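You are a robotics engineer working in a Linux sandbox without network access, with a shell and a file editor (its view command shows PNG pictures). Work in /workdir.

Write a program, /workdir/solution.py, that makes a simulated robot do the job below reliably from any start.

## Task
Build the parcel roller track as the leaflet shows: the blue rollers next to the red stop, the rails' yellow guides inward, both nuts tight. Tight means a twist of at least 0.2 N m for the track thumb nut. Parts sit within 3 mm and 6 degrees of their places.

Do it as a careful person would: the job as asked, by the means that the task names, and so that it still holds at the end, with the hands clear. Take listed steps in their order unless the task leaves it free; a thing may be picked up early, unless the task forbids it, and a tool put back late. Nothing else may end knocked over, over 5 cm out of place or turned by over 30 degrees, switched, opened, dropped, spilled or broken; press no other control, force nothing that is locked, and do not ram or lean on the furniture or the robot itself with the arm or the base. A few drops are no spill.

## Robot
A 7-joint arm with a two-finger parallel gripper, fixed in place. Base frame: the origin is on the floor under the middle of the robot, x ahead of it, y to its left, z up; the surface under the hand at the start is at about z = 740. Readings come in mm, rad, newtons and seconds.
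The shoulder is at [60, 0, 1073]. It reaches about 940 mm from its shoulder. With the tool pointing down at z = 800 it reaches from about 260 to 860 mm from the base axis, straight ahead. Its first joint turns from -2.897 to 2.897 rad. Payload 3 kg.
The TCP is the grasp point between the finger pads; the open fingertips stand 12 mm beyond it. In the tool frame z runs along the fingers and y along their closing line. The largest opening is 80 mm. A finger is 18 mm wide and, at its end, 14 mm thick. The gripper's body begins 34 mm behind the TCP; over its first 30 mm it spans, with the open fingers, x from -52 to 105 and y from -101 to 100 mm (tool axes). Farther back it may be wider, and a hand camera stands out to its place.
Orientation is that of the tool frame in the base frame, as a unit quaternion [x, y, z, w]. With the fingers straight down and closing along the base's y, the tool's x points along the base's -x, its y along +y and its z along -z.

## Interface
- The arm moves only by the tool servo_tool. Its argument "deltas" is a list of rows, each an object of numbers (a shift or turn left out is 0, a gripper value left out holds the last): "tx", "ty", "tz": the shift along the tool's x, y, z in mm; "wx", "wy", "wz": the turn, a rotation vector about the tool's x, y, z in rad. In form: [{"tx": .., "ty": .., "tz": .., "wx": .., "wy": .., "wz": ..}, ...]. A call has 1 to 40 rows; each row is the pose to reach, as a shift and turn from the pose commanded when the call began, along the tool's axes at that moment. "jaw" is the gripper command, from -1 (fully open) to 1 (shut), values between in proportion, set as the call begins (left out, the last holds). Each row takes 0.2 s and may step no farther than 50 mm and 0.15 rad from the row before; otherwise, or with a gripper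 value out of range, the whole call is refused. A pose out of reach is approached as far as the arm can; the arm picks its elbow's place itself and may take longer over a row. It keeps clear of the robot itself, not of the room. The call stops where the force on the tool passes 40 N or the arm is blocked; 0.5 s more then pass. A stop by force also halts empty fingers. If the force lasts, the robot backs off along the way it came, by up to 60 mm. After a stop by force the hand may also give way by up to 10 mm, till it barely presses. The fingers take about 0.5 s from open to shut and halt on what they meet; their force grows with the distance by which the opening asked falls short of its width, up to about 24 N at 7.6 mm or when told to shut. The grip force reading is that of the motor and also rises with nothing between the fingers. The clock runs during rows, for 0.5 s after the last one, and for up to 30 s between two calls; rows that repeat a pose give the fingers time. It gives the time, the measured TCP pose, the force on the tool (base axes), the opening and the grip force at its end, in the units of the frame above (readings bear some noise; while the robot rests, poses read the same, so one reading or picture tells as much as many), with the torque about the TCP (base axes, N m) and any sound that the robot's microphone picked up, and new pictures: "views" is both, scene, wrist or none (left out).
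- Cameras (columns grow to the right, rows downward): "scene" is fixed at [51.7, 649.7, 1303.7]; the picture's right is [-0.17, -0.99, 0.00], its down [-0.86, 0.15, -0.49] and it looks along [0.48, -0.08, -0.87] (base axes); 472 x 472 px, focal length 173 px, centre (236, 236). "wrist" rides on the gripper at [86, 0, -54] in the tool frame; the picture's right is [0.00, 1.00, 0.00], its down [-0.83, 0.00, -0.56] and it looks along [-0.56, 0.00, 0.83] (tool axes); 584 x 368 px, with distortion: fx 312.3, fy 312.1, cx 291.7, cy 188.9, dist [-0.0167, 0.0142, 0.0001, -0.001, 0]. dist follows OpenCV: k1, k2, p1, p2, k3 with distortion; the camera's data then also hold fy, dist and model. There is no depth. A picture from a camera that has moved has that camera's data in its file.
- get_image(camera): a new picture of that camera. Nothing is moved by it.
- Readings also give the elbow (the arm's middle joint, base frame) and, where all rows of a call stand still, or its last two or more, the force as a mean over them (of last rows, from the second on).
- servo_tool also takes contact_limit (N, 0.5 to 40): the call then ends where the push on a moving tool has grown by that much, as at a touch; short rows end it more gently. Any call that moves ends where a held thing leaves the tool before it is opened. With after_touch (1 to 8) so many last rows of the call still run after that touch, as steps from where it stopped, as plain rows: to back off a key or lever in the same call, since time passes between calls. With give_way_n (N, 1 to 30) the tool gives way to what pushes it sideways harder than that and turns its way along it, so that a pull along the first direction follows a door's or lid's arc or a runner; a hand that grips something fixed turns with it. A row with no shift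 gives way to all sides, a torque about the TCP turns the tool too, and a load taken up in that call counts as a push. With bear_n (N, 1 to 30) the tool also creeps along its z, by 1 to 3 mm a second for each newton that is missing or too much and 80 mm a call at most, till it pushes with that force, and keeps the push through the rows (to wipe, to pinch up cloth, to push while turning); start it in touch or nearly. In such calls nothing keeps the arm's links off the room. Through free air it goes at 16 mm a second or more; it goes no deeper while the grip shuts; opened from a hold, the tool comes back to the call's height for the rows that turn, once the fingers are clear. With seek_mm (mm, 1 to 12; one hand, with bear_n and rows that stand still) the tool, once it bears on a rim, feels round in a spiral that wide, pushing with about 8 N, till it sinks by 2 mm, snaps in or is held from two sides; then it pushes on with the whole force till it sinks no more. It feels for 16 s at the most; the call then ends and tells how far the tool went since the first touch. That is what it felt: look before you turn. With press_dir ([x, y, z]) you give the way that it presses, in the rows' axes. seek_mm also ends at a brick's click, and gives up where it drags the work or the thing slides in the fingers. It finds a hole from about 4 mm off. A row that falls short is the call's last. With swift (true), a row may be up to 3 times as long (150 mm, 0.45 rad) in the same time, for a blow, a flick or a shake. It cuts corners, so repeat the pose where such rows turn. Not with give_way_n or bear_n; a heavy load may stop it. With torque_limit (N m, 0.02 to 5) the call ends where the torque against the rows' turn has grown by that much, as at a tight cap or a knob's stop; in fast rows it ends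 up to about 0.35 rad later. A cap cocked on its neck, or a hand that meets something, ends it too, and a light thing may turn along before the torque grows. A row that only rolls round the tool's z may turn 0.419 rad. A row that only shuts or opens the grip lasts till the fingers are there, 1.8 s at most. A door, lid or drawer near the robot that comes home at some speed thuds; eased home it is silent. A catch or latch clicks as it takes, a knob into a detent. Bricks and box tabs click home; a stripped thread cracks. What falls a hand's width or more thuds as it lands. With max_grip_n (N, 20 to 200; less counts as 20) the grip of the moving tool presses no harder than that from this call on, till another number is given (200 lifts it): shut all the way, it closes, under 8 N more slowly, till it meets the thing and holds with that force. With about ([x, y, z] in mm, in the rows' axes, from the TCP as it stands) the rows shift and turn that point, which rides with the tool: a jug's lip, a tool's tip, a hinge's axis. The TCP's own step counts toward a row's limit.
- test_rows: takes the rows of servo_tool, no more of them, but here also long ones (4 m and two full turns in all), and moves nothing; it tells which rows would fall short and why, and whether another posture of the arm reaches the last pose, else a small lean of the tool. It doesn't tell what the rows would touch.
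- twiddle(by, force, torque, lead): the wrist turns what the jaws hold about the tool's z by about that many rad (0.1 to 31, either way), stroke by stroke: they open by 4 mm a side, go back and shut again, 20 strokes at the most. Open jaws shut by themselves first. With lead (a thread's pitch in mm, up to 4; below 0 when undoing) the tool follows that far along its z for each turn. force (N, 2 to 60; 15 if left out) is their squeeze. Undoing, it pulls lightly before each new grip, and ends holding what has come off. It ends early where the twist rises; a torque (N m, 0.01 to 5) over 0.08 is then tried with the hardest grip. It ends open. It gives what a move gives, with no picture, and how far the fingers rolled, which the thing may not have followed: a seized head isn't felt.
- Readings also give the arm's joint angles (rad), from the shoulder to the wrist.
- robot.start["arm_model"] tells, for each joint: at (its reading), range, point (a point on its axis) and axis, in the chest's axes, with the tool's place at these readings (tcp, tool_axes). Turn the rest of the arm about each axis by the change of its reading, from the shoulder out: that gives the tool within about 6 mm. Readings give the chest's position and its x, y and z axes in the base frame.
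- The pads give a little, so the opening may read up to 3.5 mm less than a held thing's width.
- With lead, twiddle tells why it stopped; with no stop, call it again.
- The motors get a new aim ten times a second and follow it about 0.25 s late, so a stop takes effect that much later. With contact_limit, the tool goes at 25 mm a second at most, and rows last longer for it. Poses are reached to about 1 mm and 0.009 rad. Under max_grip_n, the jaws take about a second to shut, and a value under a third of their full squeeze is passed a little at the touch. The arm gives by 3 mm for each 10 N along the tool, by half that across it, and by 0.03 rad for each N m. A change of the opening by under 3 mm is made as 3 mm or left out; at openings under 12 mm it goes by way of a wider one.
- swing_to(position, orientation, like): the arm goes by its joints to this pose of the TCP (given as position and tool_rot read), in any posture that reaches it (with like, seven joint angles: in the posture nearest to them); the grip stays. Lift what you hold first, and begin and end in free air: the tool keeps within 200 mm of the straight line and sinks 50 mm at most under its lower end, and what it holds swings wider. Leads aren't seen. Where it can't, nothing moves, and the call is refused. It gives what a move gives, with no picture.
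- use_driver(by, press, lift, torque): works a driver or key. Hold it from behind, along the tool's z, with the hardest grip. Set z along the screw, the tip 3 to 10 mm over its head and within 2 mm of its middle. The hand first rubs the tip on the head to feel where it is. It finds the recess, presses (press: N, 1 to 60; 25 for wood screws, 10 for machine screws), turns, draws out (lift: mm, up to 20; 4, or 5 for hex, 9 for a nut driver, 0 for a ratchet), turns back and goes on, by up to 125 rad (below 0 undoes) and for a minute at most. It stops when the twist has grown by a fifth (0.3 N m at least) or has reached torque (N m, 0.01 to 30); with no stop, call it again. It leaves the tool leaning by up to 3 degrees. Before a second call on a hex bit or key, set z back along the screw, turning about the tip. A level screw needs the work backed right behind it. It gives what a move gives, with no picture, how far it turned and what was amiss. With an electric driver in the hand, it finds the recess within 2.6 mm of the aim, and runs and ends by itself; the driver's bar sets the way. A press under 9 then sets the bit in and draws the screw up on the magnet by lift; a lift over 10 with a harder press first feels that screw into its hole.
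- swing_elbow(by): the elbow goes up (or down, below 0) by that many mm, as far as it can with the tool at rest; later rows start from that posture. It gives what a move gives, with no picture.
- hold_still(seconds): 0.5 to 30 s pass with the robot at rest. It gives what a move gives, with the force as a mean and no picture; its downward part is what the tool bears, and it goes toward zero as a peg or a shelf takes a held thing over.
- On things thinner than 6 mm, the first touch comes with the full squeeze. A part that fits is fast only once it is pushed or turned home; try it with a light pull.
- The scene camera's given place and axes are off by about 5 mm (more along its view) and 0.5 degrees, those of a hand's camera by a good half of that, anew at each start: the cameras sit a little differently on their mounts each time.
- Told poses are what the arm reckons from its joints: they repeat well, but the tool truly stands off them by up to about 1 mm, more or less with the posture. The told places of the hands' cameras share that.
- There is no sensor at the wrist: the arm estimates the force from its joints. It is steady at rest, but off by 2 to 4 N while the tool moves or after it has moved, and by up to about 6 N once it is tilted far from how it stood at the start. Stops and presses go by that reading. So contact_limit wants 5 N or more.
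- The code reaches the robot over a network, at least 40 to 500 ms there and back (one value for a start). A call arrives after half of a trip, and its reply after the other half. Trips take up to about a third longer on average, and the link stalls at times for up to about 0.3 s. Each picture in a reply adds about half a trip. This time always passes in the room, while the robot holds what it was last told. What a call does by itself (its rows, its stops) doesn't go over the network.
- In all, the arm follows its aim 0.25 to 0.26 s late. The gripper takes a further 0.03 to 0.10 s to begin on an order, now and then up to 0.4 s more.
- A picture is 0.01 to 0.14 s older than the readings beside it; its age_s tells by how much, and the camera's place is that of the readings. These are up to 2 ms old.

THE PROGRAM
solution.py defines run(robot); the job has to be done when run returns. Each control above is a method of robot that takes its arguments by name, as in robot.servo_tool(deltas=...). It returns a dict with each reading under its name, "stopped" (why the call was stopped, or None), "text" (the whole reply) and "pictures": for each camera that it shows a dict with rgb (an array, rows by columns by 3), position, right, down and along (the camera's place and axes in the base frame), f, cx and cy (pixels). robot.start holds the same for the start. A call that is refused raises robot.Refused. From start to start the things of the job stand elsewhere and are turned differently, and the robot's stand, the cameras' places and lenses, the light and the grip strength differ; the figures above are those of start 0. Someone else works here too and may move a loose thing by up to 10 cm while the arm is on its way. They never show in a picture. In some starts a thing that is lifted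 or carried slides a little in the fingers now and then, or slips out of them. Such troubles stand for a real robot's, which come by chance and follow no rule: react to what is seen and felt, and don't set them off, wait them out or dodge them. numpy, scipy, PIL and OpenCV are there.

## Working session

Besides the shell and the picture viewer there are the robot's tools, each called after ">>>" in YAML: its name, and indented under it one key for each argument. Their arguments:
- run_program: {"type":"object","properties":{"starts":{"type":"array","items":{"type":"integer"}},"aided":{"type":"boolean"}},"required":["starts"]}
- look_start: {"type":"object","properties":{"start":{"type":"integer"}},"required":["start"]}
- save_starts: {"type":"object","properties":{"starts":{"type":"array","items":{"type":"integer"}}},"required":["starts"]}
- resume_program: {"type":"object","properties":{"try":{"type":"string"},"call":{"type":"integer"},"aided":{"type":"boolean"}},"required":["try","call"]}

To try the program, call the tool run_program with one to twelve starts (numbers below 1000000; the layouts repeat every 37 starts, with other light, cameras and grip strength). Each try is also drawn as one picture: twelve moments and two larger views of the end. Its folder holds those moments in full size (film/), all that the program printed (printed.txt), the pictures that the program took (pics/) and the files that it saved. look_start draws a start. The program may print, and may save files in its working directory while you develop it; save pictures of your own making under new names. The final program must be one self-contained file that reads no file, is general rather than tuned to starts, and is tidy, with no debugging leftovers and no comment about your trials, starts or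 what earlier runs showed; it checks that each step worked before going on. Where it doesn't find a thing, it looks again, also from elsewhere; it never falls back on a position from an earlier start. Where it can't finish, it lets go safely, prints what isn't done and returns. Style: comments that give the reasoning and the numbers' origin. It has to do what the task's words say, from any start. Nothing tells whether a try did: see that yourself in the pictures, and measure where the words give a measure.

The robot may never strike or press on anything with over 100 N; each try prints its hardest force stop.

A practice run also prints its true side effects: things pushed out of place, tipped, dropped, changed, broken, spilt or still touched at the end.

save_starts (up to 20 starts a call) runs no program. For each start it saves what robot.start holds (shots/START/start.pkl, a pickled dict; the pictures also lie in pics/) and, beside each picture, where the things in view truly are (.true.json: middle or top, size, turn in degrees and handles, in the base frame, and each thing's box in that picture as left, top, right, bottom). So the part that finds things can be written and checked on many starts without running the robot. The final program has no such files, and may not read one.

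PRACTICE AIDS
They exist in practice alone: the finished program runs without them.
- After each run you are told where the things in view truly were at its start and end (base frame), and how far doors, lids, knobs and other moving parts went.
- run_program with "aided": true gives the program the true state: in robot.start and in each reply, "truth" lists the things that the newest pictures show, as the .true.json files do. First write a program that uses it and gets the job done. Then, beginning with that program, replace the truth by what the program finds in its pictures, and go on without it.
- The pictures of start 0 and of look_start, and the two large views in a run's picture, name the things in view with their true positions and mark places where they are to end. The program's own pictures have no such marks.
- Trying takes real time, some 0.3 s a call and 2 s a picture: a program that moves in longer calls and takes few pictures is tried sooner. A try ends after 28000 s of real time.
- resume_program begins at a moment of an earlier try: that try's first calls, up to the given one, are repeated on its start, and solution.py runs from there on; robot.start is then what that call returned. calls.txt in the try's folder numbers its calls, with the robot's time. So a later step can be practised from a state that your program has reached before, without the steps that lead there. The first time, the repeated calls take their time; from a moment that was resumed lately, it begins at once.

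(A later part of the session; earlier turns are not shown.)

```bash
cd /workdir && cat src/s5_arm.py src/s6_grips.py
```

```text
# ---------------------------------------------------------------- the arm

class Trouble(Exception):
    """A step went wrong in a way that another try may mend."""


class Slipped(Trouble):
    """The part is no longer between the fingers."""


class GiveUp(Exception):
    """The job can't be finished."""


DOWN = np.diag([-1.0, 1.0, -1.0])         # fingers down, the camera looking along +x
MOST_LEAN = 56 * DEG                      # beyond that the hand's body comes down among the parts


def facing(yaw, pitch=0.0):
    """Tool axes with the camera looking along this heading; pitch raises the view."""
    return turn(Z * yaw) @ turn(-Y * pitch) @ DOWN


def backed(tool, by):
    return shifted(tool, -tool[:3, 2] * by)


def lean_of(tool):
    return angle_between(-Z, tool[:3, 2])


def turn_between(a, b):
    return norm(turn_vector(a[:3, :3].T @ b[:3, :3]))


class Arm:
    """Moves the tool through poses in the base frame and keeps the latest readings."""

    def __init__(self, robot):
        self.robot = robot
        self.reply = robot.start
        self.shoulder = np.add(robot.start["chest position"], robot.start["arm_model"]["point"][1])
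        self.gripping = 0.0               # the width of what the jaws hold

    @property
    def pose(self):
        return tool_pose(self.reply)

    @property
    def width(self):
        return self.reply["width"]

    def bearing(self, place):
        return heading(place - self.shoulder)

    def split(self, pose):
        """A pose as seven numbers that can be blended: place, lean and yaw. The yaw is counted
        the way the last joint can turn: from 119 degrees right of the arm's bearing to 209 left."""
        lean = unit(np.array([pose[1, 2], -pose[0, 2], 0])) * lean_of(pose)
        yaw = heading(-turn(-lean) @ pose[:3, 0])
        middle = self.bearing(pose[:3, 3]) + 45 * DEG
        return np.r_[pose[:3, 3], lean, middle + wrapped(yaw - middle)]

    def strain(self, pose):
        """How awkward a pose is for the arm: about 1 for a lean of 15 degrees, infinite out of reach.
        By the arm's model, upper arm and forearm are 327 and 393 long, and the last joint lies 88
        aside of the wrist and 207 behind the TCP."""
        lean, along = lean_of(pose), pose[:3, 2]
        outward = pose[:3, 3] - 207 * along - self.shoulder
        aside = unit(outward - (outward @ along) * along)
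        wrist = outward - 88 * aside
        stretch = norm(wrist)
        if lean > MOST_LEAN or not 200 < stretch < 714:
            return np.inf
        # Leaning outward unbends the wrist, which flips round once it is straight.
        at_wrist = np.arccos((393 ** 2 + stretch ** 2 - 327 ** 2) / (2 * 393 * stretch))
        bend = (np.arctan2(wrist @ aside, wrist @ along) - at_wrist) / DEG - 12
        # Leaning sideways swings the elbow out, and uses up some of the last joint's range.
        swing = abs(np.arcsin(np.cross(aside, along)[2])) / DEG
        yaw = (self.split(pose)[6] - self.bearing(pose[:3, 3])) / DEG
        if bend < 5:
            return np.inf
        return ((lean / (15 * DEG)) ** 2 + (max(0, stretch - 702) / 8) ** 2 + (max(0, 25 - bend) / 6) ** 2
                + (swing / 25) ** 2 + abs(yaw) / 300 + (max(0, abs(yaw - 45) + swing / 2 - 150) / 10) ** 2)

    def between(self, start, goal, stride=45.0, swing=0.12):
        """Poses from start to goal in steps that the servo takes (50 mm and 0.15 rad at most)."""
        a, b = self.split(start), self.split(goal)
        steps = int(np.ceil(max(norm((b - a)[:3]) / stride, norm((b - a)[3:]) / swing, 1e-3)))
        blends = (a + (b - a) * k / steps for k in range(1, steps + 1))
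        return [pose_of(each[:3], turn(each[3:6]) @ facing(each[6])) for each in blends]

    def through(self, goals, *steps):
        return [pose for a, b in zip([self.pose, *goals], goals) for pose in self.between(a, b, *steps)]

    def rows(self, poses):
        back = inverse(self.pose)         # rows count from the commanded pose: the same, unless the tool presses
        rows, swing = [], np.zeros(3)
        for step in (back @ pose for pose in poses):
            short = turn_vector(step[:3, :3])         # past half a turn, the long way round is meant
            swing = min((short, short - 2 * np.pi * unit(short)), key=lambda way: norm(way - swing))
            rows.append(dict(zip(("tx", "ty", "tz", "wx", "wy", "wz"), map(float, [*step[:3, 3], *swing]))))
        return rows

    def reaches(self, *goals):
        """Asks the robot whether the arm gets through these poses."""
        reply = self.robot.test_rows(deltas=self.rows(self.through(goals, 300, 0.6)))
        note("   test_rows", reply["text"][:150])  #D
        return not re.search(r"short: row \d", reply["text"])

    def servo(self, poses, opening=None, **options):
        """One call through these poses. Returns why it was stopped, or None."""
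        if opening is not None:
            options["jaw"] = float(np.clip(1 - opening / 40, -1, 1))
            self.gripping = 0.0
        self.reply = self.robot.servo_tool(deltas=self.rows(poses), **options)
        if self.reply["stopped"] or "reach" in self.reply["text"]: note("   stop:", (self.reply["stopped"] or "")[:70], [l[:120] for l in self.reply["text"].split("\n") if "reach" in l or "sound" in l or "heard" in l])  #D
        if self.width < self.gripping / 2:
            self.gripping = 0.0
            raise Slipped("the part slipped out of the fingers")
        return self.reply["stopped"]

    def go(self, *goals, stride=45.0, picture=False, **options):
        """Straight through the goals. Returns why it was stopped, or None."""
        poses = self.through(goals, stride)
        if picture:                       # the arm lags by 0.25 s and a picture by 0.14 s: let it come to rest
            poses.append(poses[-1])
        while poses:
            # A call takes 40 rows, and a rotation vector under half a turn.
            number = next((k for k, pose in enumerate(poses) if k == 40 or turn_between(self.pose, pose) > 2.8), len(poses))
            now, poses = poses[:number], poses[number:]
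            stopped = self.servo(now, views="wrist" if picture and not poses else "none", **options)
            if stopped:
                return stopped
            if poses:
                if norm((now[-1] - self.pose)[:3, 3]) > 10 or turn_between(now[-1], self.pose) > 0.1:
                    return "the arm fell short of a pose"
                poses[:1] = self.between(self.pose, poses[0], stride)
        return None

    def move(self, *goals, **options):
        """The same through free air, where the tool has to arrive."""
        stopped = self.go(*goals, **options)
        if stopped or norm((goals[-1] - self.pose)[:3, 3]) > 5 or turn_between(goals[-1], self.pose) > 3 * DEG:
            note("   SHORT", goals[-1][:3, 3], (goals[-1] - self.pose)[:3, 3], turn_between(goals[-1], self.pose) / DEG, np.array(self.reply["joint angles"]))  #D
            raise Trouble(stopped or "the arm fell short of a pose")

    def settle(self, goal, tolerance):
        """The joints stick by up to a millimetre; repeat the correction until the tool is this close sideways."""
        for _ in range(8):
            off = (goal - self.pose)[:3, 3]
            if norm(off[:2]) < tolerance and abs(off[2]) < 1.5 and turn_between(goal, self.pose) < tolerance * DEG:
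                return
            self.move(goal)

    def sink(self, height, **options):
        return self.go(shifted(self.pose, Z * (height - self.pose[2, 3])), stride=5, **options)

    def press(self, height):
        """Aims the tool straight down at this height. The arm gives by 0.3 mm a newton, so where
        something is in the way it stays above; returns where, and takes the load off again."""
        stopped = self.sink(height)
        reached = self.pose[2, 3]
        note("  press", reached - height, np.array(self.reply["contact_force"]))  #D
        if reached > height + 0.7 and not stopped:
            self.go(shifted(self.pose, Z * (reached - height)))
        return reached

    def jaws(self, opening):
        self.servo([self.pose], opening=opening)

    def screw(self, torque):
        """A minute of turning what is between the fingers clockwise, along a thread of 1 mm (M6).
        Returns how far the fingers rolled, and the twist at which that ended (0 if it didn't)."""
        self.reply = self.robot.twiddle(by=25, force=15, torque=torque, lead=1.0)
        stopped = self.reply["stopped"] or ""
        note("  twiddle", self.reply["fingers rolled"], self.reply["strokes"], stopped, np.array(self.reply["position"]), [l for l in self.reply["text"].split("\n") if "sound" in l or "crack" in l])  #D
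        slipping = re.search(r"at about ([\d.]+) N m", stopped)
        twist = torque if "torque asked for" in stopped else float(slipping[1]) if slipping else 0.0
        return self.reply["fingers rolled"], twist


# ---------------------------------------------------------------- grips and seats

class Grip:
    def __init__(self, pose, width, cost):
        self.pose, self.width, self.cost = pose, width, cost      # the tool's pose in the part's coordinates

    @property
    def opening(self):
        """3.5 mm to spare on each side; to under 12 mm the jaws would go by way of a wider opening."""
        return max(self.width + 7, 13)


def pinches(kind, closing, width, anchors, cost=0.0, top=Z):
    """The grips that close along one axis of a part, coming from all around that axis in steps of
    5 degrees. Each anchor is a point for the pads to cover, how far the tips pass it, and a cost."""
    grips = []
    for (anchor, past, extra), angle, flip in product(anchors, all_round(72), (1, -1)):
        y, z = flip * closing, turn(closing * angle) @ -top
        grip = Grip(pose_of(anchor - z * (12 - past), np.c_[np.cross(y, z), y, z]), width, cost + extra)
        if hand_shape(grip.opening).distance(apply(inverse(grip.pose), kind.shape.corners)).min() > 1.5:
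            grips.append(grip)
    return grips


@cache
def grips_of(kind):
    if kind is BLOCK:
        # By its top, 8 deep leaves the tips 4 over the wall, and 6 lifts the palm over the stop.
        # The anchors beside the middle are for one that lies, or stands close to something.
        top = [((0, 0, 18), 4, 0), ((0, 0, 19), 3, 0.7)]
        places = [(aside, z, past) for aside in (-1, 0, 1) for z in (18, 12, 6) for past in (4, 2)]
        return (pinches(kind, X, 20, top + [((0, 4 * y, z), past, 3.5 - past / 2) for y, z, past in places])
                + pinches(kind, Y, 12, top + [((6 * x, 0, z), past, 3.5 - past / 2) for x, z, past in places], cost=1.2)
                + pinches(kind, Z, 22, [((0, y, 11), 4, 0) for y in (-3, 3)], cost=4, top=Y))
    if kind in ROLLERS:                   # 6 past the axis keeps the tips over the socket
        anchors = [((0, 0, z), past, abs(z) / 8 + (6 - past) ** 2 / 4) for z in (0, -12, 12, -28, 28) for past in (6, 4, 2)]
        return [grip for spin in np.arange(-20, 21, 5) * DEG
                for grip in pinches(kind, level(spin), 26, anchors, top=level(spin + 90 * DEG))
                if grip.pose[1, 2] < -0.5]
    if kind is STOP:                      # 13 deep keeps the tips over the blue roller
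        return (pinches(kind, X, 14, [((0, y, z), 6, abs(y) / 10 + (55 - z) / 8) for y in (0, -22, 22) for z in (55, 32, 9)])
                + pinches(kind, Y, 60, [((x, 0, z), 4, (52 - z) / 20) for x in (-4, 0, 4) for z in (52, 32)], cost=1.5)
                + pinches(kind, Z, 62, [((x, y, 31), 4, 0) for x in (-2, 2) for y in (-20, 0, 20)], cost=3, top=X))
    if kind is RAIL:                      # by the guide, just beside the stud, the tips over the rollers
        return pinches(kind, Y, 4, [((x, -23, 16.6), past, (abs(x) - 16) / 10 + (6 - past) / 2)
                                    for x in (-16, 16, -40, 40) for past in (6, 3)])
    return [grip for spin in all_round(24)[:12]               # the nut by its head; upside down, by its shank
            for width, z, cost in ((27, 26, 0), (18, 9, 2))
            for grip in pinches(kind, level(spin), width, [((0, 0, z), 5, 0)], cost)]


@cache
def twins(kind):
    """The turns of a part that leave it as it was."""
    if kind in ROLLERS:
        return [pose_of(axes=turn(Y * flip) @ turn(Z * spin * DEG)) for flip in (0, np.pi) for spin in range(-20, 21, 5)]
    return [pose_of(axes=turn(Z * angle)) for angle in all_round({RAIL: 1, NUT: 24}.get(kind, 2))]


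THREAD = 6.4                              # how high over the rail a nut rests on its stud before it is turned


class Seat:
    """Where a part belongs, in the frame's coordinates."""

    def __init__(self, name, kind, place, entry, axes=UPRIGHT):
        self.name, self.kind, self.pose = name, kind, pose_of(place, axes)
        self.entry = entry                # from how far above that it may meet something
        self.thread = THREAD if kind is NUT else 0.0  # how far it still has to be screwed down
        self.part = None
        self.tight = kind is not NUT

    @property
    def done(self):
        return bool(self.part) and self.tight

    def admit(self, part, frame):
        """Counts a part as seated if it sits here; a little stricter than the task's 3 mm and 6 degrees."""
        kind, off = self.kind, inverse(frame.pose @ self.pose) @ part.pose
        shift = apply(off, kind.middle) - kind.middle
        thread = np.clip(shift[2], 0, THREAD) if kind is NUT else 0.0
        if kind.shape.boxes:
            angle = min(turn_between(off, twin) for twin in twins(kind))
        else:                             # round parts may have any spin
            angle = min(angle_between(off[:3, 2], twin[:3, 2]) for twin in twins(kind))
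        if norm(shift) < 20: note("  off seat", shift, angle / DEG)  #D
        # A nut that stands upright this close to the stud's axis can only be on the stud.
        if norm((shift - Z * thread) * (0.3, 0.3, 1) if kind is NUT else shift) < 2.5 and angle < 5 * DEG:
            self.part, self.thread = part, thread
        return self.part is part


def leaflet_steps():
    """The seats in the leaflet's order. Within a step the middle comes first: there the choice of grips
    is smallest, and no steel roller has to pass over another. The near rail goes on last, because
    it would be in the palm's way when the other is taken from beside the frame."""
    walls = (("far", 1), ("near", -1))
    seats = [Seat(f"block at {x} in the {wall} wall", BLOCK, (x, side * POCKET_Y, 20), 10)
             for wall, side in walls for x in sorted(STATIONS, key=abs)]
    seats += [Seat(f"{kind.name} at {x}", kind, (x, 0, 37), 8, LEVEL)
              for kind, stations in ((STEEL, (0, -50, -100)), (BLUE, (50, 100))) for x in stations]
    seats += [Seat("red stop", STOP, (SOCKET_X, 0, 6), 22)]
    seats += [Seat(f"{wall} rail", RAIL, (0, side * PIN_Y, BOSS_TOP), 16, turn(Z * (1 - side) * np.pi / 2))
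              for wall, side in walls]
    return seats + [Seat(f"{wall} nut", NUT, (0, side * PIN_Y, BOSS_TOP + 4), 12) for wall, side in walls]
```

```bash
cd /workdir && cat src/s7_table.py
```

```text
# ---------------------------------------------------------------- what is where

CELL = 5.0                                # of the maps of the table
GRID = np.dstack([*np.mgrid[-1000:1000:CELL, -1000:1000:CELL], np.full((400, 400), TABLE)])


def cells(points):
    return tuple(np.clip(np.rint(points[:, :2] / CELL).astype(int) + 200, 0, 399).T)


def room(tool, opening, obstacles):
    """The least gap between the hand at this pose and the table or an obstacle."""
    hand = hand_shape(round(opening))
    gap = apply(tool, hand.corners)[:, 2].min() - TABLE
    return gap if gap < 0 else min(gap, hand.gap(apply(inverse(tool), obstacles)))


class Bench:
    """Keeps track of the things on the table, and takes the hand about between them."""

    def __init__(self, arm, seats):
        self.arm, self.seats = arm, seats
        self.mount = told_mount(arm.robot.start)
        self.tint = None
        self.frame = self.leaflet = None
        self.loose = []
        self.held = None                  # the part in the fingers ...
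        self.hold = None                  # ... and its pose in the tool frame
        self.bare = np.zeros(GRID.shape[:2], bool)        # where the table has been seen with nothing on it
        self.tabletop = np.zeros_like(self.bare)          # between the kit's parts there surely is table

    def bodies(self, but=()):
        seated = [seat for seat in self.seats if seat.part]
        for seat in seated:
            seat.part.pose = self.frame.pose @ shifted(seat.pose, Z * seat.thread)
        if self.held:
            self.held.pose = self.arm.pose @ self.hold
        known = [self.frame, self.leaflet, self.held] + [seat.part for seat in seated] + self.loose
        return [part for part in known if part and part not in but]

    def missing(self):
        """The kinds of which fewer parts are known than seats are empty."""
        known = Counter(part.kind for part in self.loose + [self.held] if part)
        return list(Counter(seat.kind for seat in self.seats if not seat.part) - known)

    def obstacles(self, *but):
        """Points all over the known bodies."""
        points = np.vstack([np.empty((0, 3))] + [body.skin for body in self.bodies(but=(*but, self.held))])
        return points[points[:, 2] > TABLE + 1]

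    def relief(self, *but):
        """A map of how high they reach."""
        heights, points = np.full(GRID.shape[:2], TABLE), self.obstacles(*but)
        np.maximum.at(heights, cells(points), points[:, 2])
        return heights

    def free_spots(self, part):
        """A few places on the bare table near a part, and the map of how much room there is round each place."""
        free = self.bare & self.tabletop & (self.relief(part) == TABLE)
        free[cells(part.skin)] |= part.bottom < TABLE + 2
        space = CELL * cv2.distanceTransform(np.uint8(free), cv2.DIST_L2, 5)
        reach = np.linalg.norm((GRID - self.arm.shoulder)[..., :2], axis=2)
        merit = np.minimum(space, 100) - 0.06 * np.linalg.norm(GRID - part.middle, axis=2)
        merit[np.abs(reach - 570) > 170] = -np.inf
        spots = []
        for _ in range(6):
            spots.append(GRID.reshape(-1, 3)[merit.argmax()])
            merit[np.linalg.norm(GRID - spots[-1], axis=2) < 40] = -np.inf
        return spots, space

    # ---- moving

    def travel(self, *goals, **options):
        """Through the goals, 8 mm clear of all that is on the way, but no higher: a part that slips
        out then doesn't bounce far. Things that aren't of the kit, like the scanner, are under 30 tall."""
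        arm = self.arm
        load = hand_shape(round(max(arm.width, options.get("opening", 0)))).skin
        if self.held:
            load = np.vstack([load, apply(self.hold, self.held.shape.skin)])
        unseen = 62 if STOP in self.missing() else 30
        tops = cv2.dilate(np.maximum(self.relief(), TABLE + unseen), np.ones((5, 5))) + 8
        way = [arm.pose] + arm.through(goals, 25)
        loads = (apply(pose, load) for pose in way)
        heights = [pose[2, 3] + max(0, (tops[cells(each)] - each[:, 2]).max()) for pose, each in zip(way, loads)]
        # Without dips; up a row early and down a row late, because the arm cuts corners.
        heights = np.minimum(np.maximum.accumulate(heights), np.maximum.accumulate(heights[::-1])[::-1])
        way = [shifted(pose, Z * (height - pose[2, 3])) for pose, height in zip(way, maximum_filter(heights, 3))]
        arm.move(way[0], *way, way[-1], goals[-1], stride=30, **options)

    # ---- looking

    def view(self):
        return View(self.arm.reply, self.mount, self.tint)

    def screened(self, view, *but):
        view.screens = [(body.shape, body.pose) for body in self.bodies(but)]
        return view

    def view_from(self, tool):
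        jaws = {} if self.held else {"opening": 80}
        try:
            self.travel(tool, picture=True, **jaws)
        except Slipped:
            raise
        except Trouble:                   # a picture from a little short of there does as well
            self.arm.go(self.arm.pose, picture=True, **jaws)
        return self.view()

    def look(self, target, distance, aside=0.0, pitch=0.0):
        """A picture centred on a place, from the robot's side of it or so far round to the left."""
        arm, obstacles = self.arm, self.obstacles()
        axes = facing(arm.bearing(target) + aside * DEG, pitch * DEG)
        camera = axes @ self.mount[:3, :]
        tool = pose_of(target - camera[:, 2] * distance - camera[:, 3], axes)
        for _ in range(10):
            reach = norm((tool[:3, 3] - arm.shoulder)[:2])
            if arm.strain(tool) < 6 and room(shifted(tool, -Z * 10), 80, obstacles) > 10 and reach > 290:
                break
            tool = shifted(tool, level(arm.bearing(target)) * (30 if reach < 400 else -30))
        return self.view_from(tool)

    def find_frame(self):
        """Sweeps the table from high up, to both sides of where the hand starts."""
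        start = self.arm.bearing(self.arm.pose[:3, 3])
        for aside, radius in [(a, 430) for a in (0, 35, 70, -35, -70)] + [(a, 340) for a in (-52, -17, 17, 52, 90)]:
            yaw = start + aside * DEG
            tool = pose_of(self.arm.shoulder * (1, 1, 0) + level(yaw) * radius + Z * (TABLE + 290), facing(yaw, 8 * DEG))
            for frame in search(self.view_from(tool), FRAME, enough=0.35)[:1]:
                note("frame?", frame.middle, frame.score, frame.info)  #D
                if self.calibrate(frame):
                    return
        raise GiveUp("the frame is nowhere to be seen")

    def calibrate(self, frame):
        """The camera sits up to 7 mm off its told place. Pictures of the frame from four sides agree
        only with the true mount, and the pads in them show where the TCP is; all is solved together."""
        views = [self.look(frame.middle, 260, aside, pitch) for aside, pitch in ((-60, 0), (0, -12), (65, 0), (130, -8))]
        mount, pose = calibration(views, self.mount, frame.pose)
        poses = [pose, pose @ pose_of(axes=turn(Z * np.pi))]      # only the socket tells its ends apart
        supports = [np.mean([view.support(frame.shape, each)[0] for view in views]) for each in poses]
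        note("calibrated", mount[:3, 3], supports, pose[:3, 3], heading(pose[:3, 0]) / DEG)  #D
        if max(supports) < 0.6:
            return False
        pose = poses[np.argmax(supports)]
        self.mount, self.frame = mount, Part(FRAME, pose)
        # Most of what lies round the frame is bare table: that gives the colour that all others are counted from.
        ring = apply(pose, level(all_round(300)) * (200, 140, 0))
        tones = [view.read(view.tones, view.project(ring[self.screened(view).shows(ring)])) for view in views]
        self.tint = np.median(np.vstack(tones), axis=0)[:2]
        return True

    def find_frame_again(self):
        """For a frame that has been pushed or moved; it is taken not to have been turned round."""
        frame = self.frame
        views = [self.look(frame.middle, 280, aside, -8) for aside in (-30, 40)]
        before = frame.pose

        def support_from(guess):
            frame.pose = min((guess @ twin for twin in twins(FRAME)), key=lambda pose: turn_between(pose, before))
            for reaches in ((8, 6, 4), (3, 2, 1, 1)):         # the parts in it move with it, and hide other edges
                screened = [self.screened(view, frame) for view in views]
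                frame.pose = fit(screened, frame.shape, frame.pose, (5, 5, 0, 0, 0, 0.04), FRAME.middle, reaches=reaches)
            support = np.mean([view.support(frame.shape, frame.pose)[0] for view in views])
            note("  frame again", support, (inverse(before) @ frame.pose)[:3, 3], turn_between(before, frame.pose) / DEG)  #D
            return support

        guesses = (each.pose for view in views for each in search(view, FRAME, apply(before, FRAME.middle), 200, 0.2)[:2])
        if support_from(before) < 0.55 and not any(support_from(guess) > 0.55 for guess in guesses):
            frame.pose = before

    def find_leaflet(self):
        """It stands close behind the frame, so the hand has to know of it."""
        for aside in (5, 20, -10):
            yaw = self.arm.bearing(self.frame.middle) + aside * DEG
            view = self.view_from(pose_of(self.frame.middle - level(yaw) * 220 + Z * 280, facing(yaw, 25 * DEG)))
            found = search(self.screened(view), LEAFLET, self.frame.middle, 450, enough=0.5)
            note("leaflet", [(apply(inverse(self.frame.pose), p.pose[:3, 3]), p.score) for p in found[:2]])  #D
            if found:
                self.leaflet = min(found, key=lambda board: norm(board.middle - self.frame.middle))
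                return

    def review(self, view):
        """Brings the map of the bare table and the loose parts up to date with a picture.
        Forgets the parts that are plainly not where they were, and returns them."""
        pixels = view.project(GRID)
        plain = cv2.erode(np.uint8(view.coloured("table") & view.open), np.ones((5, 5))) > 0
        self.bare |= view.read(plain, pixels) & view.inside(pixels) & (np.linalg.norm(GRID - view.eye, axis=2) < 500)
        gone = []
        for part in list(self.loose):
            in_sight = self.screened(view, part).shows(part.core).mean()
            away = norm(part.middle - view.eye)
            if in_sight < 0.4 or away > 420:
                continue
            again = refined([view], part, 1.5, new=False)
            if again.score < 0.7:
                again = polished([view], again, new=False)
            if again.score > 0.6:         # of two sightings the nearer counts more
                if again.score * 300 / away > part.score or norm(again.middle - part.middle) > 1.5 and again.score > 0.75:
                    part.pose, part.score = again.pose, again.score * 300 / away
            elif in_sight > 0.9 and again.score < 0.45:
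                gone.append(part)
                self.loose.remove(part)
                note("  gone", part.kind.name, self.local(part.middle), again.score, getattr(again, "info", None))  #D
        return gone

    def local(self, points):
        return apply(inverse(self.frame.pose), points)

    def admit(self, part, view):
        """Takes note of a newly found part, if it is within reach and in no known body's place."""
        if (norm((part.middle - self.arm.shoulder)[:2]) < 950
                and all(body.distance(part.core).min() > 0.5 for body in self.bodies())):
            note("  new", part.kind.name, self.local(part.middle), "up", part.pose[2, :3], part.score, part.info)  #D
            part.score *= 300 / norm(part.middle - view.eye)
            self.loose.append(part)

    def scan(self, view, kinds, near=None, within=0):
        """Searches a picture for parts of these kinds that stand as they were laid out."""
        for kind in kinds:
            self.screened(view, *(part for part in self.loose if part.kind is kind))
            for part in search(view, kind, near, within):
                self.admit(part, view)

    def find_foot(self, stop):
        """A fit can't tell the stop's ends apart. If it stands, that is taken to be
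        on its foot; if it lies, each end is looked at from close by."""
        def from_close(pose):
            aside = wrapped(heading(pose[:3, 2]) - self.arm.bearing(pose[:3, 3]) - 45 * DEG) / DEG + 45
            return footness(self.look(pose[:3, 3] + Z * 7, 120, np.clip(aside, -100, 190)), pose)

        poses = [stop.pose, STOP.pose(stop.middle, stop.pose[:3, :3] @ turn(Y * np.pi))]
        marks = [from_close(pose) if abs(pose[2, 0]) > 0.7 else pose[2, 2] for pose in poses]
        note("  foot", marks)  #D
        stop.pose = poses[np.argmax(marks)]

    def spots(self):
        """Places to search: rings round the frame, as far as the arm can work."""
        places = [apply(self.frame.pose, level(angle * DEG) * radius)
                  for radius in (270, 440) for angle in (20, -30, -90, -160, 160, 70)]
        return [place for place in places if 330 < norm((place - self.arm.shoulder)[:2]) < 900]

    def survey(self):
        """Looks over the table, from up to three sides, until all parts of the kit are found."""
        for aside, place in product((0, 60, -60), self.spots()):
            if not self.missing():
                break
            view = self.look(place, 310, aside, -8)
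            self.review(view)
            self.scan(view, self.missing())
        things = np.vstack([apply(body.pose, body.shape.corners) for body in self.loose + [self.frame]])
        outline = cv2.convexHull(np.array(cells(things), np.int32)[::-1].T.copy())
        self.tabletop |= cv2.dilate(cv2.fillConvexPoly(np.zeros(GRID.shape[:2]), outline, 1), np.ones((9, 9))) > 0
        note("survey", Counter(p.kind.name for p in self.loose))  #D

    def hunt(self, kind, place):
        """Finds a part that has fallen or been moved: at the place where it was lost, round it, or
        anywhere on the table. Whatever it has knocked away there is searched for with it."""
        wanted, place = {kind}, np.r_[place[:2], TABLE + 20]
        ring = [place + aside for aside in level(all_round(6) + self.arm.bearing(place)) * 150]
        for attempt, spot in enumerate([place, place] + ring + self.spots()):
            if not wanted & set(self.missing()):
                return
            if not 300 < norm((spot - self.arm.shoulder)[:2]) < 920:
                continue
            distance = max(180, 130 + kind.radius) + (50 if attempt else 0)
            views = [self.look(spot, distance, aside, -8) for aside in ((-50, 50, 160) if attempt == 1 else (-95, 0, 110))]
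            wanted |= {part.kind for view in views for part in self.review(view)}
            for each in wanted & set(self.missing()):
                views = [self.screened(view) for view in views]
                note("  hunt", each.name, attempt, self.local(spot), round(time.process_time()))  #D
                for part in search_fallen(views, each, self.bodies(), spot, doubt=attempt == 1):
                    if each in self.missing():
                        self.admit(part, views[1])
                    if each is STOP and part in self.loose:
                        self.find_foot(part)
```

```bash
cd /workdir && cat src/s8_job.py
```

```text
# ---------------------------------------------------------------- choosing grips

HOVER = 45.0                              # from here the camera has a part in the middle of its picture


def crowding(gap):
    """The cost of a narrow gap beside the hand; under 1 mm it would touch."""
    return np.inf if gap < 1 else 3 / min(gap, 10)


def room_along(tools, grip, obstacles):
    gap = np.inf
    for tool in tools:
        if gap > 0:
            gap = min(gap, room(tool, grip.opening, obstacles))
    return gap


def room_to_pick(part, grip, obstacles):
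    tool = part.pose @ grip.pose
    gap = room_along([tool, backed(tool, 15), backed(tool, HOVER), shifted(tool, Z * 15)], grip, obstacles)
    if part.kind in ROLLERS and abs(part.bottom - TABLE - part.kind.raised) < 2:      # over their board
        gap = min(gap, apply(tool, hand_shape(grip.opening).corners)[:, 2].min() - part.bottom)
    return gap


def room_to_place(grip, target, obstacles):
    tool = target @ grip.pose
    return room_along([tool, shifted(tool, Z * 15), backed(tool, 30)], grip, obstacles)


def suiting(grip, poses, lean=MOST_LEAN):
    """Which of a part's poses leave the hand within this lean and off the table, given the grip."""
    ups, heights = poses[:, 2, :3], poses[:, 2, 3]
    lowest = (apply(grip.pose, hand_shape(grip.opening).corners) @ ups.T).min(0) + heights
    return np.flatnonzero((-ups @ grip.pose[:3, 2] > np.cos(lean)) & (lowest > TABLE + 1))


class Planner:
    """Chooses which part to take, by which grip, and where to bring it."""

    def __init__(self, arm, bench):
        self.arm, self.bench = arm, bench

    def cheapest(self, parts, poses, costs, lean=MOST_LEAN):
        """The best part, grip and one of the poses for it, with room for the hand at both ends; or None.
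        The costs add up stage by stage, so that the slow checks are made for the best plans only."""
        arm, order, queue = self.arm, count(), []
        obstacles = cache(self.bench.obstacles)

        def push(cost, *plan):
            if cost < np.inf:
                heappush(queue, (cost, next(order), *plan))

        for part in parts:
            for grip in grips_of(part.kind):
                if -part.pose[2, :3] @ grip.pose[:3, 2] > np.cos(MOST_LEAN):
                    push(grip.cost + 3 * part.misses.count(grip) + len(part.misses) / 2, "reach", part, grip, None)
        refusals = 0
        while queue and refusals < 12:
            cost, _, stage, part, grip, target = heappop(queue)
            tool = part.pose @ grip.pose
            if stage == "reach" and len(suiting(grip, poses, lean)):
                push(cost + arm.strain(tool), "pick", part, grip, None)
            elif stage == "pick":
                cost += crowding(room_to_pick(part, grip, obstacles(part)))
                for k in suiting(grip, poses, lean) if cost < np.inf else ():
                    push(cost + costs[k] + arm.strain(poses[k] @ grip.pose), "place", part, grip, poses[k])
            elif stage == "place":
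                push(cost + crowding(room_to_place(grip, target, obstacles(part))), "arm", part, grip, target)
            elif stage == "arm":
                note(f"  plan cost {cost:.2f}", self.bench.local(part.middle), "->", self.bench.local(target[:3, 3]), "width", grip.width, "leans", [round(lean_of(p @ grip.pose) / DEG) for p in (part.pose, target)], "yaws", [round((arm.split(p @ grip.pose)[6] - arm.bearing(p[:3, 3])) / DEG) for p in (part.pose, target)], "room", room_to_pick(part, grip, obstacles(part)), room_to_place(grip, target, obstacles(part)), round(time.process_time()))  #D
                if cost < 4 or arm.reaches(backed(tool, HOVER), tool, target @ grip.pose):
                    return part, grip, target
                refusals += 1
        return None

    def to_seat(self, parts, seat):
        """There the hand leans by 36 degrees at most, so that the camera sees enough of the frame."""
        poses = self.bench.frame.pose @ seat.pose @ np.array(twins(seat.kind))
        return self.cheapest(parts, poses, np.zeros(len(poses)), 36 * DEG)

    def to_table(self, part):
        """The hand can tip a part by 90 degrees at best. So a fallen one is stood up on the table, or first
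        laid on its side if it is upside down. Where there is no room for that, it is moved to where there is."""
        kind, axes = part.kind, part.pose[:3, :3]
        if axes[2, 2] < -0.7:
            stances = [(turn(axis * tilt * DEG), 0) for axis in (X, Y) for tilt in (-115, 115)]
        else:                             # blocks and nuts right themselves from up to 24 degrees, the stop from only 10
            tilts = (-15, -10, 10, 15) if kind in (BLOCK, NUT) else ()
            stances = [(kind.stance, 0)] + [(turn(axis * tilt * DEG), abs(tilt) - 9) for axis in (X, Y) for tilt in tilts]
        tipped, costs = self.on_table(part, stances)
        plan = self.cheapest([part], tipped, costs)
        if plan:
            return plan
        tipping = [grip for grip in grips_of(kind) if len(suiting(grip, tipped))]
        moved, costs = self.on_table(part, [(axes, 0)])
        obstacles = self.bench.obstacles(part)
        return self.cheapest([part], moved, costs + [self.effort(Part(kind, pose), tipping, obstacles) for pose in moved])

    def effort(self, part, grips, obstacles):
        """The least cost of taking a part by one of these grips; 100 if there is no way."""
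        least = 100
        for grip in grips:
            if len(suiting(grip, part.pose[None])) and (cost := grip.cost + self.arm.strain(part.pose @ grip.pose)) < least:
                least = min(least, cost + crowding(room_to_pick(part, grip, obstacles)))
        return least

    def on_table(self, part, stances):
        """Poses for a part on free spots of the table, and their costs."""
        kind, poses, costs = part.kind, [], []
        spots, space = self.bench.free_spots(part)
        for spot, (stance, cost), yaw in product(spots, stances, all_round(12)):
            poses.append(kind.pose(spot + Z * kind.height(stance), turn(Z * yaw) @ stance))
            free = space[cells(apply(poses[-1], kind.shape.corners))].min()
            costs.append(cost + 200 / free if free > 10 else np.inf)
        return np.array(poses), np.array(costs)

    def detour(self, goal):
        """Poses to pass on the way to a goal, so that a part that slips out can be taken up again."""
        bench, here = self.bench, self.arm.pose
        kind = bench.held.kind
        if kind in ROLLERS:
            # One that falls alongside others lodges between them. So it is drawn off the
            # board lengthwise, and crosses those in the frame before it is turned.
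            axis = unit(bench.held.pose[:3, 2] * (1, 1, 0))
            drawn = shifted(here, axis * np.clip(axis @ (goal - here)[:3, 3], -100, 100))
            return [drawn, pose_of(goal[:3, 3], here[:3, :3])] if kind is BLUE else [drawn]
        if kind is not BLOCK:
            return []
        # The fingers can't get a block out of the empty socket: keep 30 mm away from that.
        ends = bench.local([here[:3, 3], goal[:3, 3]])
        corners = [np.array([SOCKET_X + x, y, ends[1, 2]]) for x in (-44, 44) for y in (-68, 68)]

        def length(via):
            way = np.vstack([np.linspace(a, b, 30) for a, b in zip([ends[0], *via], [*via, ends[1]])])[:, :2]
            over = (np.abs(way[1:] - (SOCKET_X, 0)) < (38, 61)).all(1)
            return np.linalg.norm(np.diff(way, axis=0), axis=1) @ (1 + 20 * over)

        via = min((via for number in range(3) for via in permutations(corners, number)), key=length)
        turns = self.arm.between(here, goal, 10, 0.02)
        return [pose_of(apply(bench.frame.pose, corner), turns[len(turns) * (k + 1) // (len(via) + 1)][:3, :3])
                for k, corner in enumerate(via)]


# ---------------------------------------------------------------- the job

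TWIST = 0.4                               # N m as the arm reads it, which may be up to 0.2 more than the nut gets


class Fitter:
    """Takes parts from the table and puts them into their seats."""

    def __init__(self, arm, bench):
        self.arm, self.bench, self.planner = arm, bench, Planner(arm, bench)
        self.grip = self.origin = None    # how the held part was taken, and where it was then

    def pick(self, part, grip):
        arm, bench = self.arm, self.bench
        before = part.middle
        part.misses.append(grip)
        bench.travel(backed(part.pose @ grip.pose, HOVER), opening=grip.opening, picture=True)
        # Someone may have moved it, or put a block beside it, while the arm was on its way.
        view, part.score = bench.view(), 0
        gone = bench.review(view)
        bench.scan(view, [BLOCK] if part.kind is BLOCK else [], before, 150)
        note("  hover", part.middle - before, part.score, gone and "GONE")  #D
        if part.score == 0:
            bench.loose = [other for other in bench.loose if other is not part]
            gone.append(part)
        for other in gone:
            bench.hunt(other.kind, other.middle)
        if gone or room_to_pick(part, grip, bench.obstacles(part)) < 0.5:
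            raise Trouble("things are no longer where they were")
        tool = part.pose @ grip.pose
        arm.move(backed(tool, 16))
        arm.settle(backed(tool, 16), 0.7)
        met = arm.go(tool, contact_limit=7) and norm((arm.pose - tool)[:3, 3]) > 2
        if not met:
            arm.jaws(0)
        note("  shut", met, arm.width, apply(inverse(tool), arm.pose[:3, 3]))  #D
        if met or not grip.width - 3.5 < arm.width < grip.width + 2:
            self.let_go(grip.opening)
            bench.loose.remove(part)
            bench.hunt(part.kind, part.middle)
            raise Trouble("the fingers did not get hold of the part")
        # The pads centre the part and square it; along their faces it stays as it stood.
        drift = inverse(arm.pose) @ tool
        bench.hold = pose_of(drift[:3, 3] * (1, 0, 1), turn(turn_vector(drift[:3, :3]) * Y)) @ inverse(grip.pose)
        bench.held, arm.gripping = part, arm.width
        self.grip, self.origin = grip, part.pose
        bench.loose.remove(part)
        # Out of the frame it is lifted gently at first. No part weighs over 5 N; more means that it is caught.
        if bench.frame.distance(part.skin).min() < 20 and arm.go(shifted(arm.pose, Z * 10), contact_limit=12):
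            self.let_go(grip.opening)
            bench.find_frame_again()
            bench.hunt(part.kind, part.middle)
            raise Trouble("the part is caught on something")

    def let_go(self, opening):
        """Opens the jaws and draws the fingers back along their length."""
        self.bench.held = None
        self.arm.jaws(opening)
        self.arm.go(backed(self.arm.pose, HOVER), picture=True)

    def check_hold(self, view):
        """Fits the part as it sits in the fingers, where it may have slid down."""
        bench, part, tool = self.bench, self.bench.held, self.arm.pose
        bench.screened(view, *bench.bodies())
        closing = tool[:3, 1]
        axes = np.c_[unit(np.cross(closing, Z)), closing, np.cross(unit(np.cross(closing, Z)), closing)]
        # A small part's distance from the camera is too vague to tell a shift along the pads from a slide.
        spread = (0.04 if part.kind.radius < 30 else 1, 0.1, 2, 0.003, 0.03, 0.006)
        best, surest = None, 0.45
        for slide in (0, 2.5, 5, 8, 12):
            guess = shifted(tool @ bench.hold, -Z * slide)
            pose = fit([view], part.shape, guess, spread, apply(inverse(guess), tool[:3, 3]), axes, (6, 4, 3, 2, 1.5, 1))
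            support = view.support(part.shape, pose)[0]
            if support > surest + 0.05:
                best, surest = pose, support
            if surest > 0.75:
                break
        was = tool @ bench.hold; note("  in hand", *(["NONE"] if best is None else [axes.T @ (apply(best, part.kind.middle) - apply(was, part.kind.middle)), axes.T @ turn_vector(best[:3, :3] @ was[:3, :3].T) / DEG]), surest)  #D
        if best is not None:
            bench.hold = inverse(tool) @ best

    def check_frame(self, view):
        """Fits the frame in the same picture as the part, so that the arm's own error drops out.
        Returns whether it is there."""
        bench, frame = self.bench, self.bench.frame
        pivot = bench.local(self.arm.pose[:3, 3])
        pose = fit([bench.screened(view, frame)], frame.shape, frame.pose, (1, 1, 0.03, 0, 0, 0.0005), pivot)
        support, shown = view.support(frame.shape, pose)
        note("  frame", bench.local(apply(pose, pivot)) - pivot, (heading(pose[:3, 0]) - heading(frame.pose[:3, 0])) / DEG, support, shown)  #D
        if support > 0.6:
            frame.pose = pose
        return support > 0.45

    def insert(self, seat, place):
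        """Lowers the held part into its seat."""
        arm, bench = self.arm, self.bench

        def tool_at(height):
            return shifted(bench.frame.pose @ place @ inverse(bench.hold), Z * height)

        bench.travel(*self.planner.detour(tool_at(seat.entry + 8)), tool_at(seat.entry + 8), picture=True)
        for attempt in range(4):
            view = bench.view()
            self.check_hold(view)
            if not self.check_frame(view) and attempt == 0:
                bench.find_frame_again()
                bench.travel(tool_at(seat.entry + 8), picture=True)
                continue
            arm.settle(tool_at(seat.entry + 2), 0.35 if seat.kind in (RAIL, NUT) else 0.55)
            home = tool_at(seat.thread)[2, 3]
            if arm.sink(home + 2.5, contact_limit=10):        # it has met a rim: feel round for the way in
                note("  blocked", arm.pose[2, 3] - home, np.array(arm.reply["contact_force"]))  #D
                arm.servo([arm.pose] * 5, bear_n=10, seek_mm=3, press_dir=list(-arm.pose[2, :3]))
            reached = arm.press(home - 2)
            note("  down", (arm.pose - tool_at(seat.thread))[:3, 3], np.array(arm.reply["contact_force"]))  #D
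            if reached < home + 2.5:      # on a rim it would stand at least 5 higher
                return
            arm.move(shifted(arm.pose, Z * (seat.entry + 8)), tool_at(seat.entry + 8), picture=True)
        raise Trouble("the part does not go into its seat")

    def put_down(self, target):
        """Sets the held part down, and looks how it has come to rest."""
        arm, bench, part, grip = self.arm, self.bench, self.bench.held, self.grip
        bench.travel(shifted(target @ inverse(bench.hold), Z * 15), picture=True)
        self.check_hold(bench.view())
        # The grip stays as planned, since there may be just room for that; only a slide is made up for.
        tool = target @ grip.pose
        sunk = Part(part.kind, target).bottom - Part(part.kind, tool @ bench.hold).bottom
        arm.move(shifted(tool, Z * (sunk + 4)))
        arm.press(tool[2, 3] + max(sunk, 0))
        self.let_go(grip.opening)
        bench.hunt(part.kind, apply(target, part.kind.middle))

    def inspect(self, seat):
        """Looks whether the part just released sits in its seat. The tilt of a long one shows only from the side."""
        bench, kind = self.bench, seat.kind
        views = [bench.view()]
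        part = Part(kind, bench.frame.pose @ shifted(seat.pose, Z * seat.thread))
        if kind is not BLOCK:
            across = heading(part.pose[:3, 1 if kind is RAIL else 0]) - self.arm.bearing(part.middle)
            views.append(bench.look(part.middle, 150 + kind.radius / 2, wrapped(across, np.pi) / DEG))
        for look_again in (False, True):
            if look_again:                # the frame stands loose, and may have been pushed
                bench.find_frame_again()
            views = [bench.screened(view) for view in views]
            part = refined(views, Part(kind, bench.frame.pose @ shifted(seat.pose, Z * seat.thread)), 1.5, new=False)
            if part.score < 0.6:
                part = polished(views, part, new=False)
            note("  inspect", part.score, getattr(part, "info", None))  #D
            if part.score > 0.45 and seat.admit(part, bench.frame):
                return
        bench.hunt(kind, part.middle)

    def advance(self, seat):
        """Does the next thing that brings a part nearer to this seat."""
        bench, planner = self.bench, self.planner
        parts = [part for part in bench.loose if part.kind is seat.kind]
        if not parts:
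            bench.survey()
            bench.hunt(seat.kind, bench.frame.middle)
            if seat.kind in bench.missing():
                raise GiveUp(f"no {seat.kind.name} is to be found")
            return
        wanted = Part(seat.kind, bench.frame.pose @ seat.pose).skin[::5]
        in_the_way = [part for part in parts if part.distance(wanted).min() < 20]
        for part in in_the_way:
            if seat.admit(part, bench.frame):         # it has fallen right into place
                bench.loose.remove(part)
                return
        plan = planner.to_seat(in_the_way or parts, seat)
        if plan:
            part, grip, target = plan
            place = inverse(bench.frame.pose) @ target
            self.pick(part, grip)
            self.insert(seat, place)
            self.let_go(grip.opening)
            self.inspect(seat)
            return
        for part in in_the_way or parts:
            plan = planner.to_table(part)
            if plan:
                self.pick(*plan[:2])
                self.put_down(plan[2])
                return
        raise GiveUp("no grip")

    def tighten(self, seat):
        """Runs a nut down its stud until the twist is reached, and looks that it has come down to the rail."""
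        arm, bench = self.arm, self.bench

        def tool_at(yaw):                 # the pads on the upper 12 mm, which is the head
            return pose_of(apply(bench.frame.pose @ seat.pose, Z * (31 + seat.thread)), facing(yaw))

        bench.travel(backed(tool_at(arm.bearing(seat.part.middle)), 25), opening=38)
        for _ in range(5):                # a call makes about 3 turns of the 6.4
            arm.settle(tool_at(arm.split(arm.pose)[6]), 0.5)
            rolled, twist = arm.screw(TWIST + 0.1)
            seat.thread = max(0, seat.thread - rolled / (2 * np.pi))
            if twist >= TWIST:
                break
        self.let_go(40)
        bench.find_frame_again()          # the strokes make it creep by up to 3 mm
        seat.thread, seat.part = 0, None
        self.inspect(seat)
        seat.tight = twist >= TWIST and bool(seat.part) and seat.thread < 2.5

    def fill(self, seat):
        arm, bench = self.arm, self.bench
        for _ in range(16):
            try:
                if bench.held:            # something went wrong on the way: start afresh
                    self.put_down(self.origin)
                elif seat.part:
                    self.tighten(seat)
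                else:
                    self.advance(seat)
            except Slipped as trouble:
                print(f"{seat.name}: {trouble}")
                part, bench.held = bench.held, None
                place = apply(arm.pose @ bench.hold, part.kind.middle)
                note("  DROP", part.kind.name, bench.local(place))  #D
                bench.hunt(part.kind, place)
            except Trouble as trouble:
                print(f"{seat.name}: {trouble}")
                note("  TROUBLE", trouble)  #D
            if seat.done:
                return
        raise GiveUp(f"{seat.name}: too many tries")

    def withdraw(self):
        """Puts back what the hand still holds, and lifts it well clear of everything."""
        arm, bench = self.arm, self.bench
        try:
            if bench.held:
                self.put_down(self.origin)
        except Trouble as trouble:
            print(f"Putting the part back: {trouble}")
        if bench.held and arm.gripping:   # let it down where it is, till it touches
            arm.gripping = 0.0
            arm.sink(TABLE + 14, contact_limit=7)
            self.let_go(self.grip.opening)
        arm.go(shifted(arm.pose, Z * max(0, TABLE + 220 - arm.pose[2, 3])))


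def run(robot):
    seats = leaflet_steps()
    arm = Arm(robot)
    bench = Bench(arm, seats)
    fitter = Fitter(arm, bench)
    try:
        bench.find_frame()
        bench.find_leaflet()
        bench.survey()
        for seat in seats:
            note(seat.name, arm.reply["time_s"], round(time.process_time()))  #D
            fitter.fill(seat)
    except (GiveUp, robot.Refused) as reason:
        note("NOT DONE", reason)  #D
        print(f"Stopping: {reason}")
    fitter.withdraw()
    undone = [seat.name for seat in seats if not seat.done]
    print("Not done: " + "; ".join(undone) if undone else "The track is built and both nuts are tight.")
```

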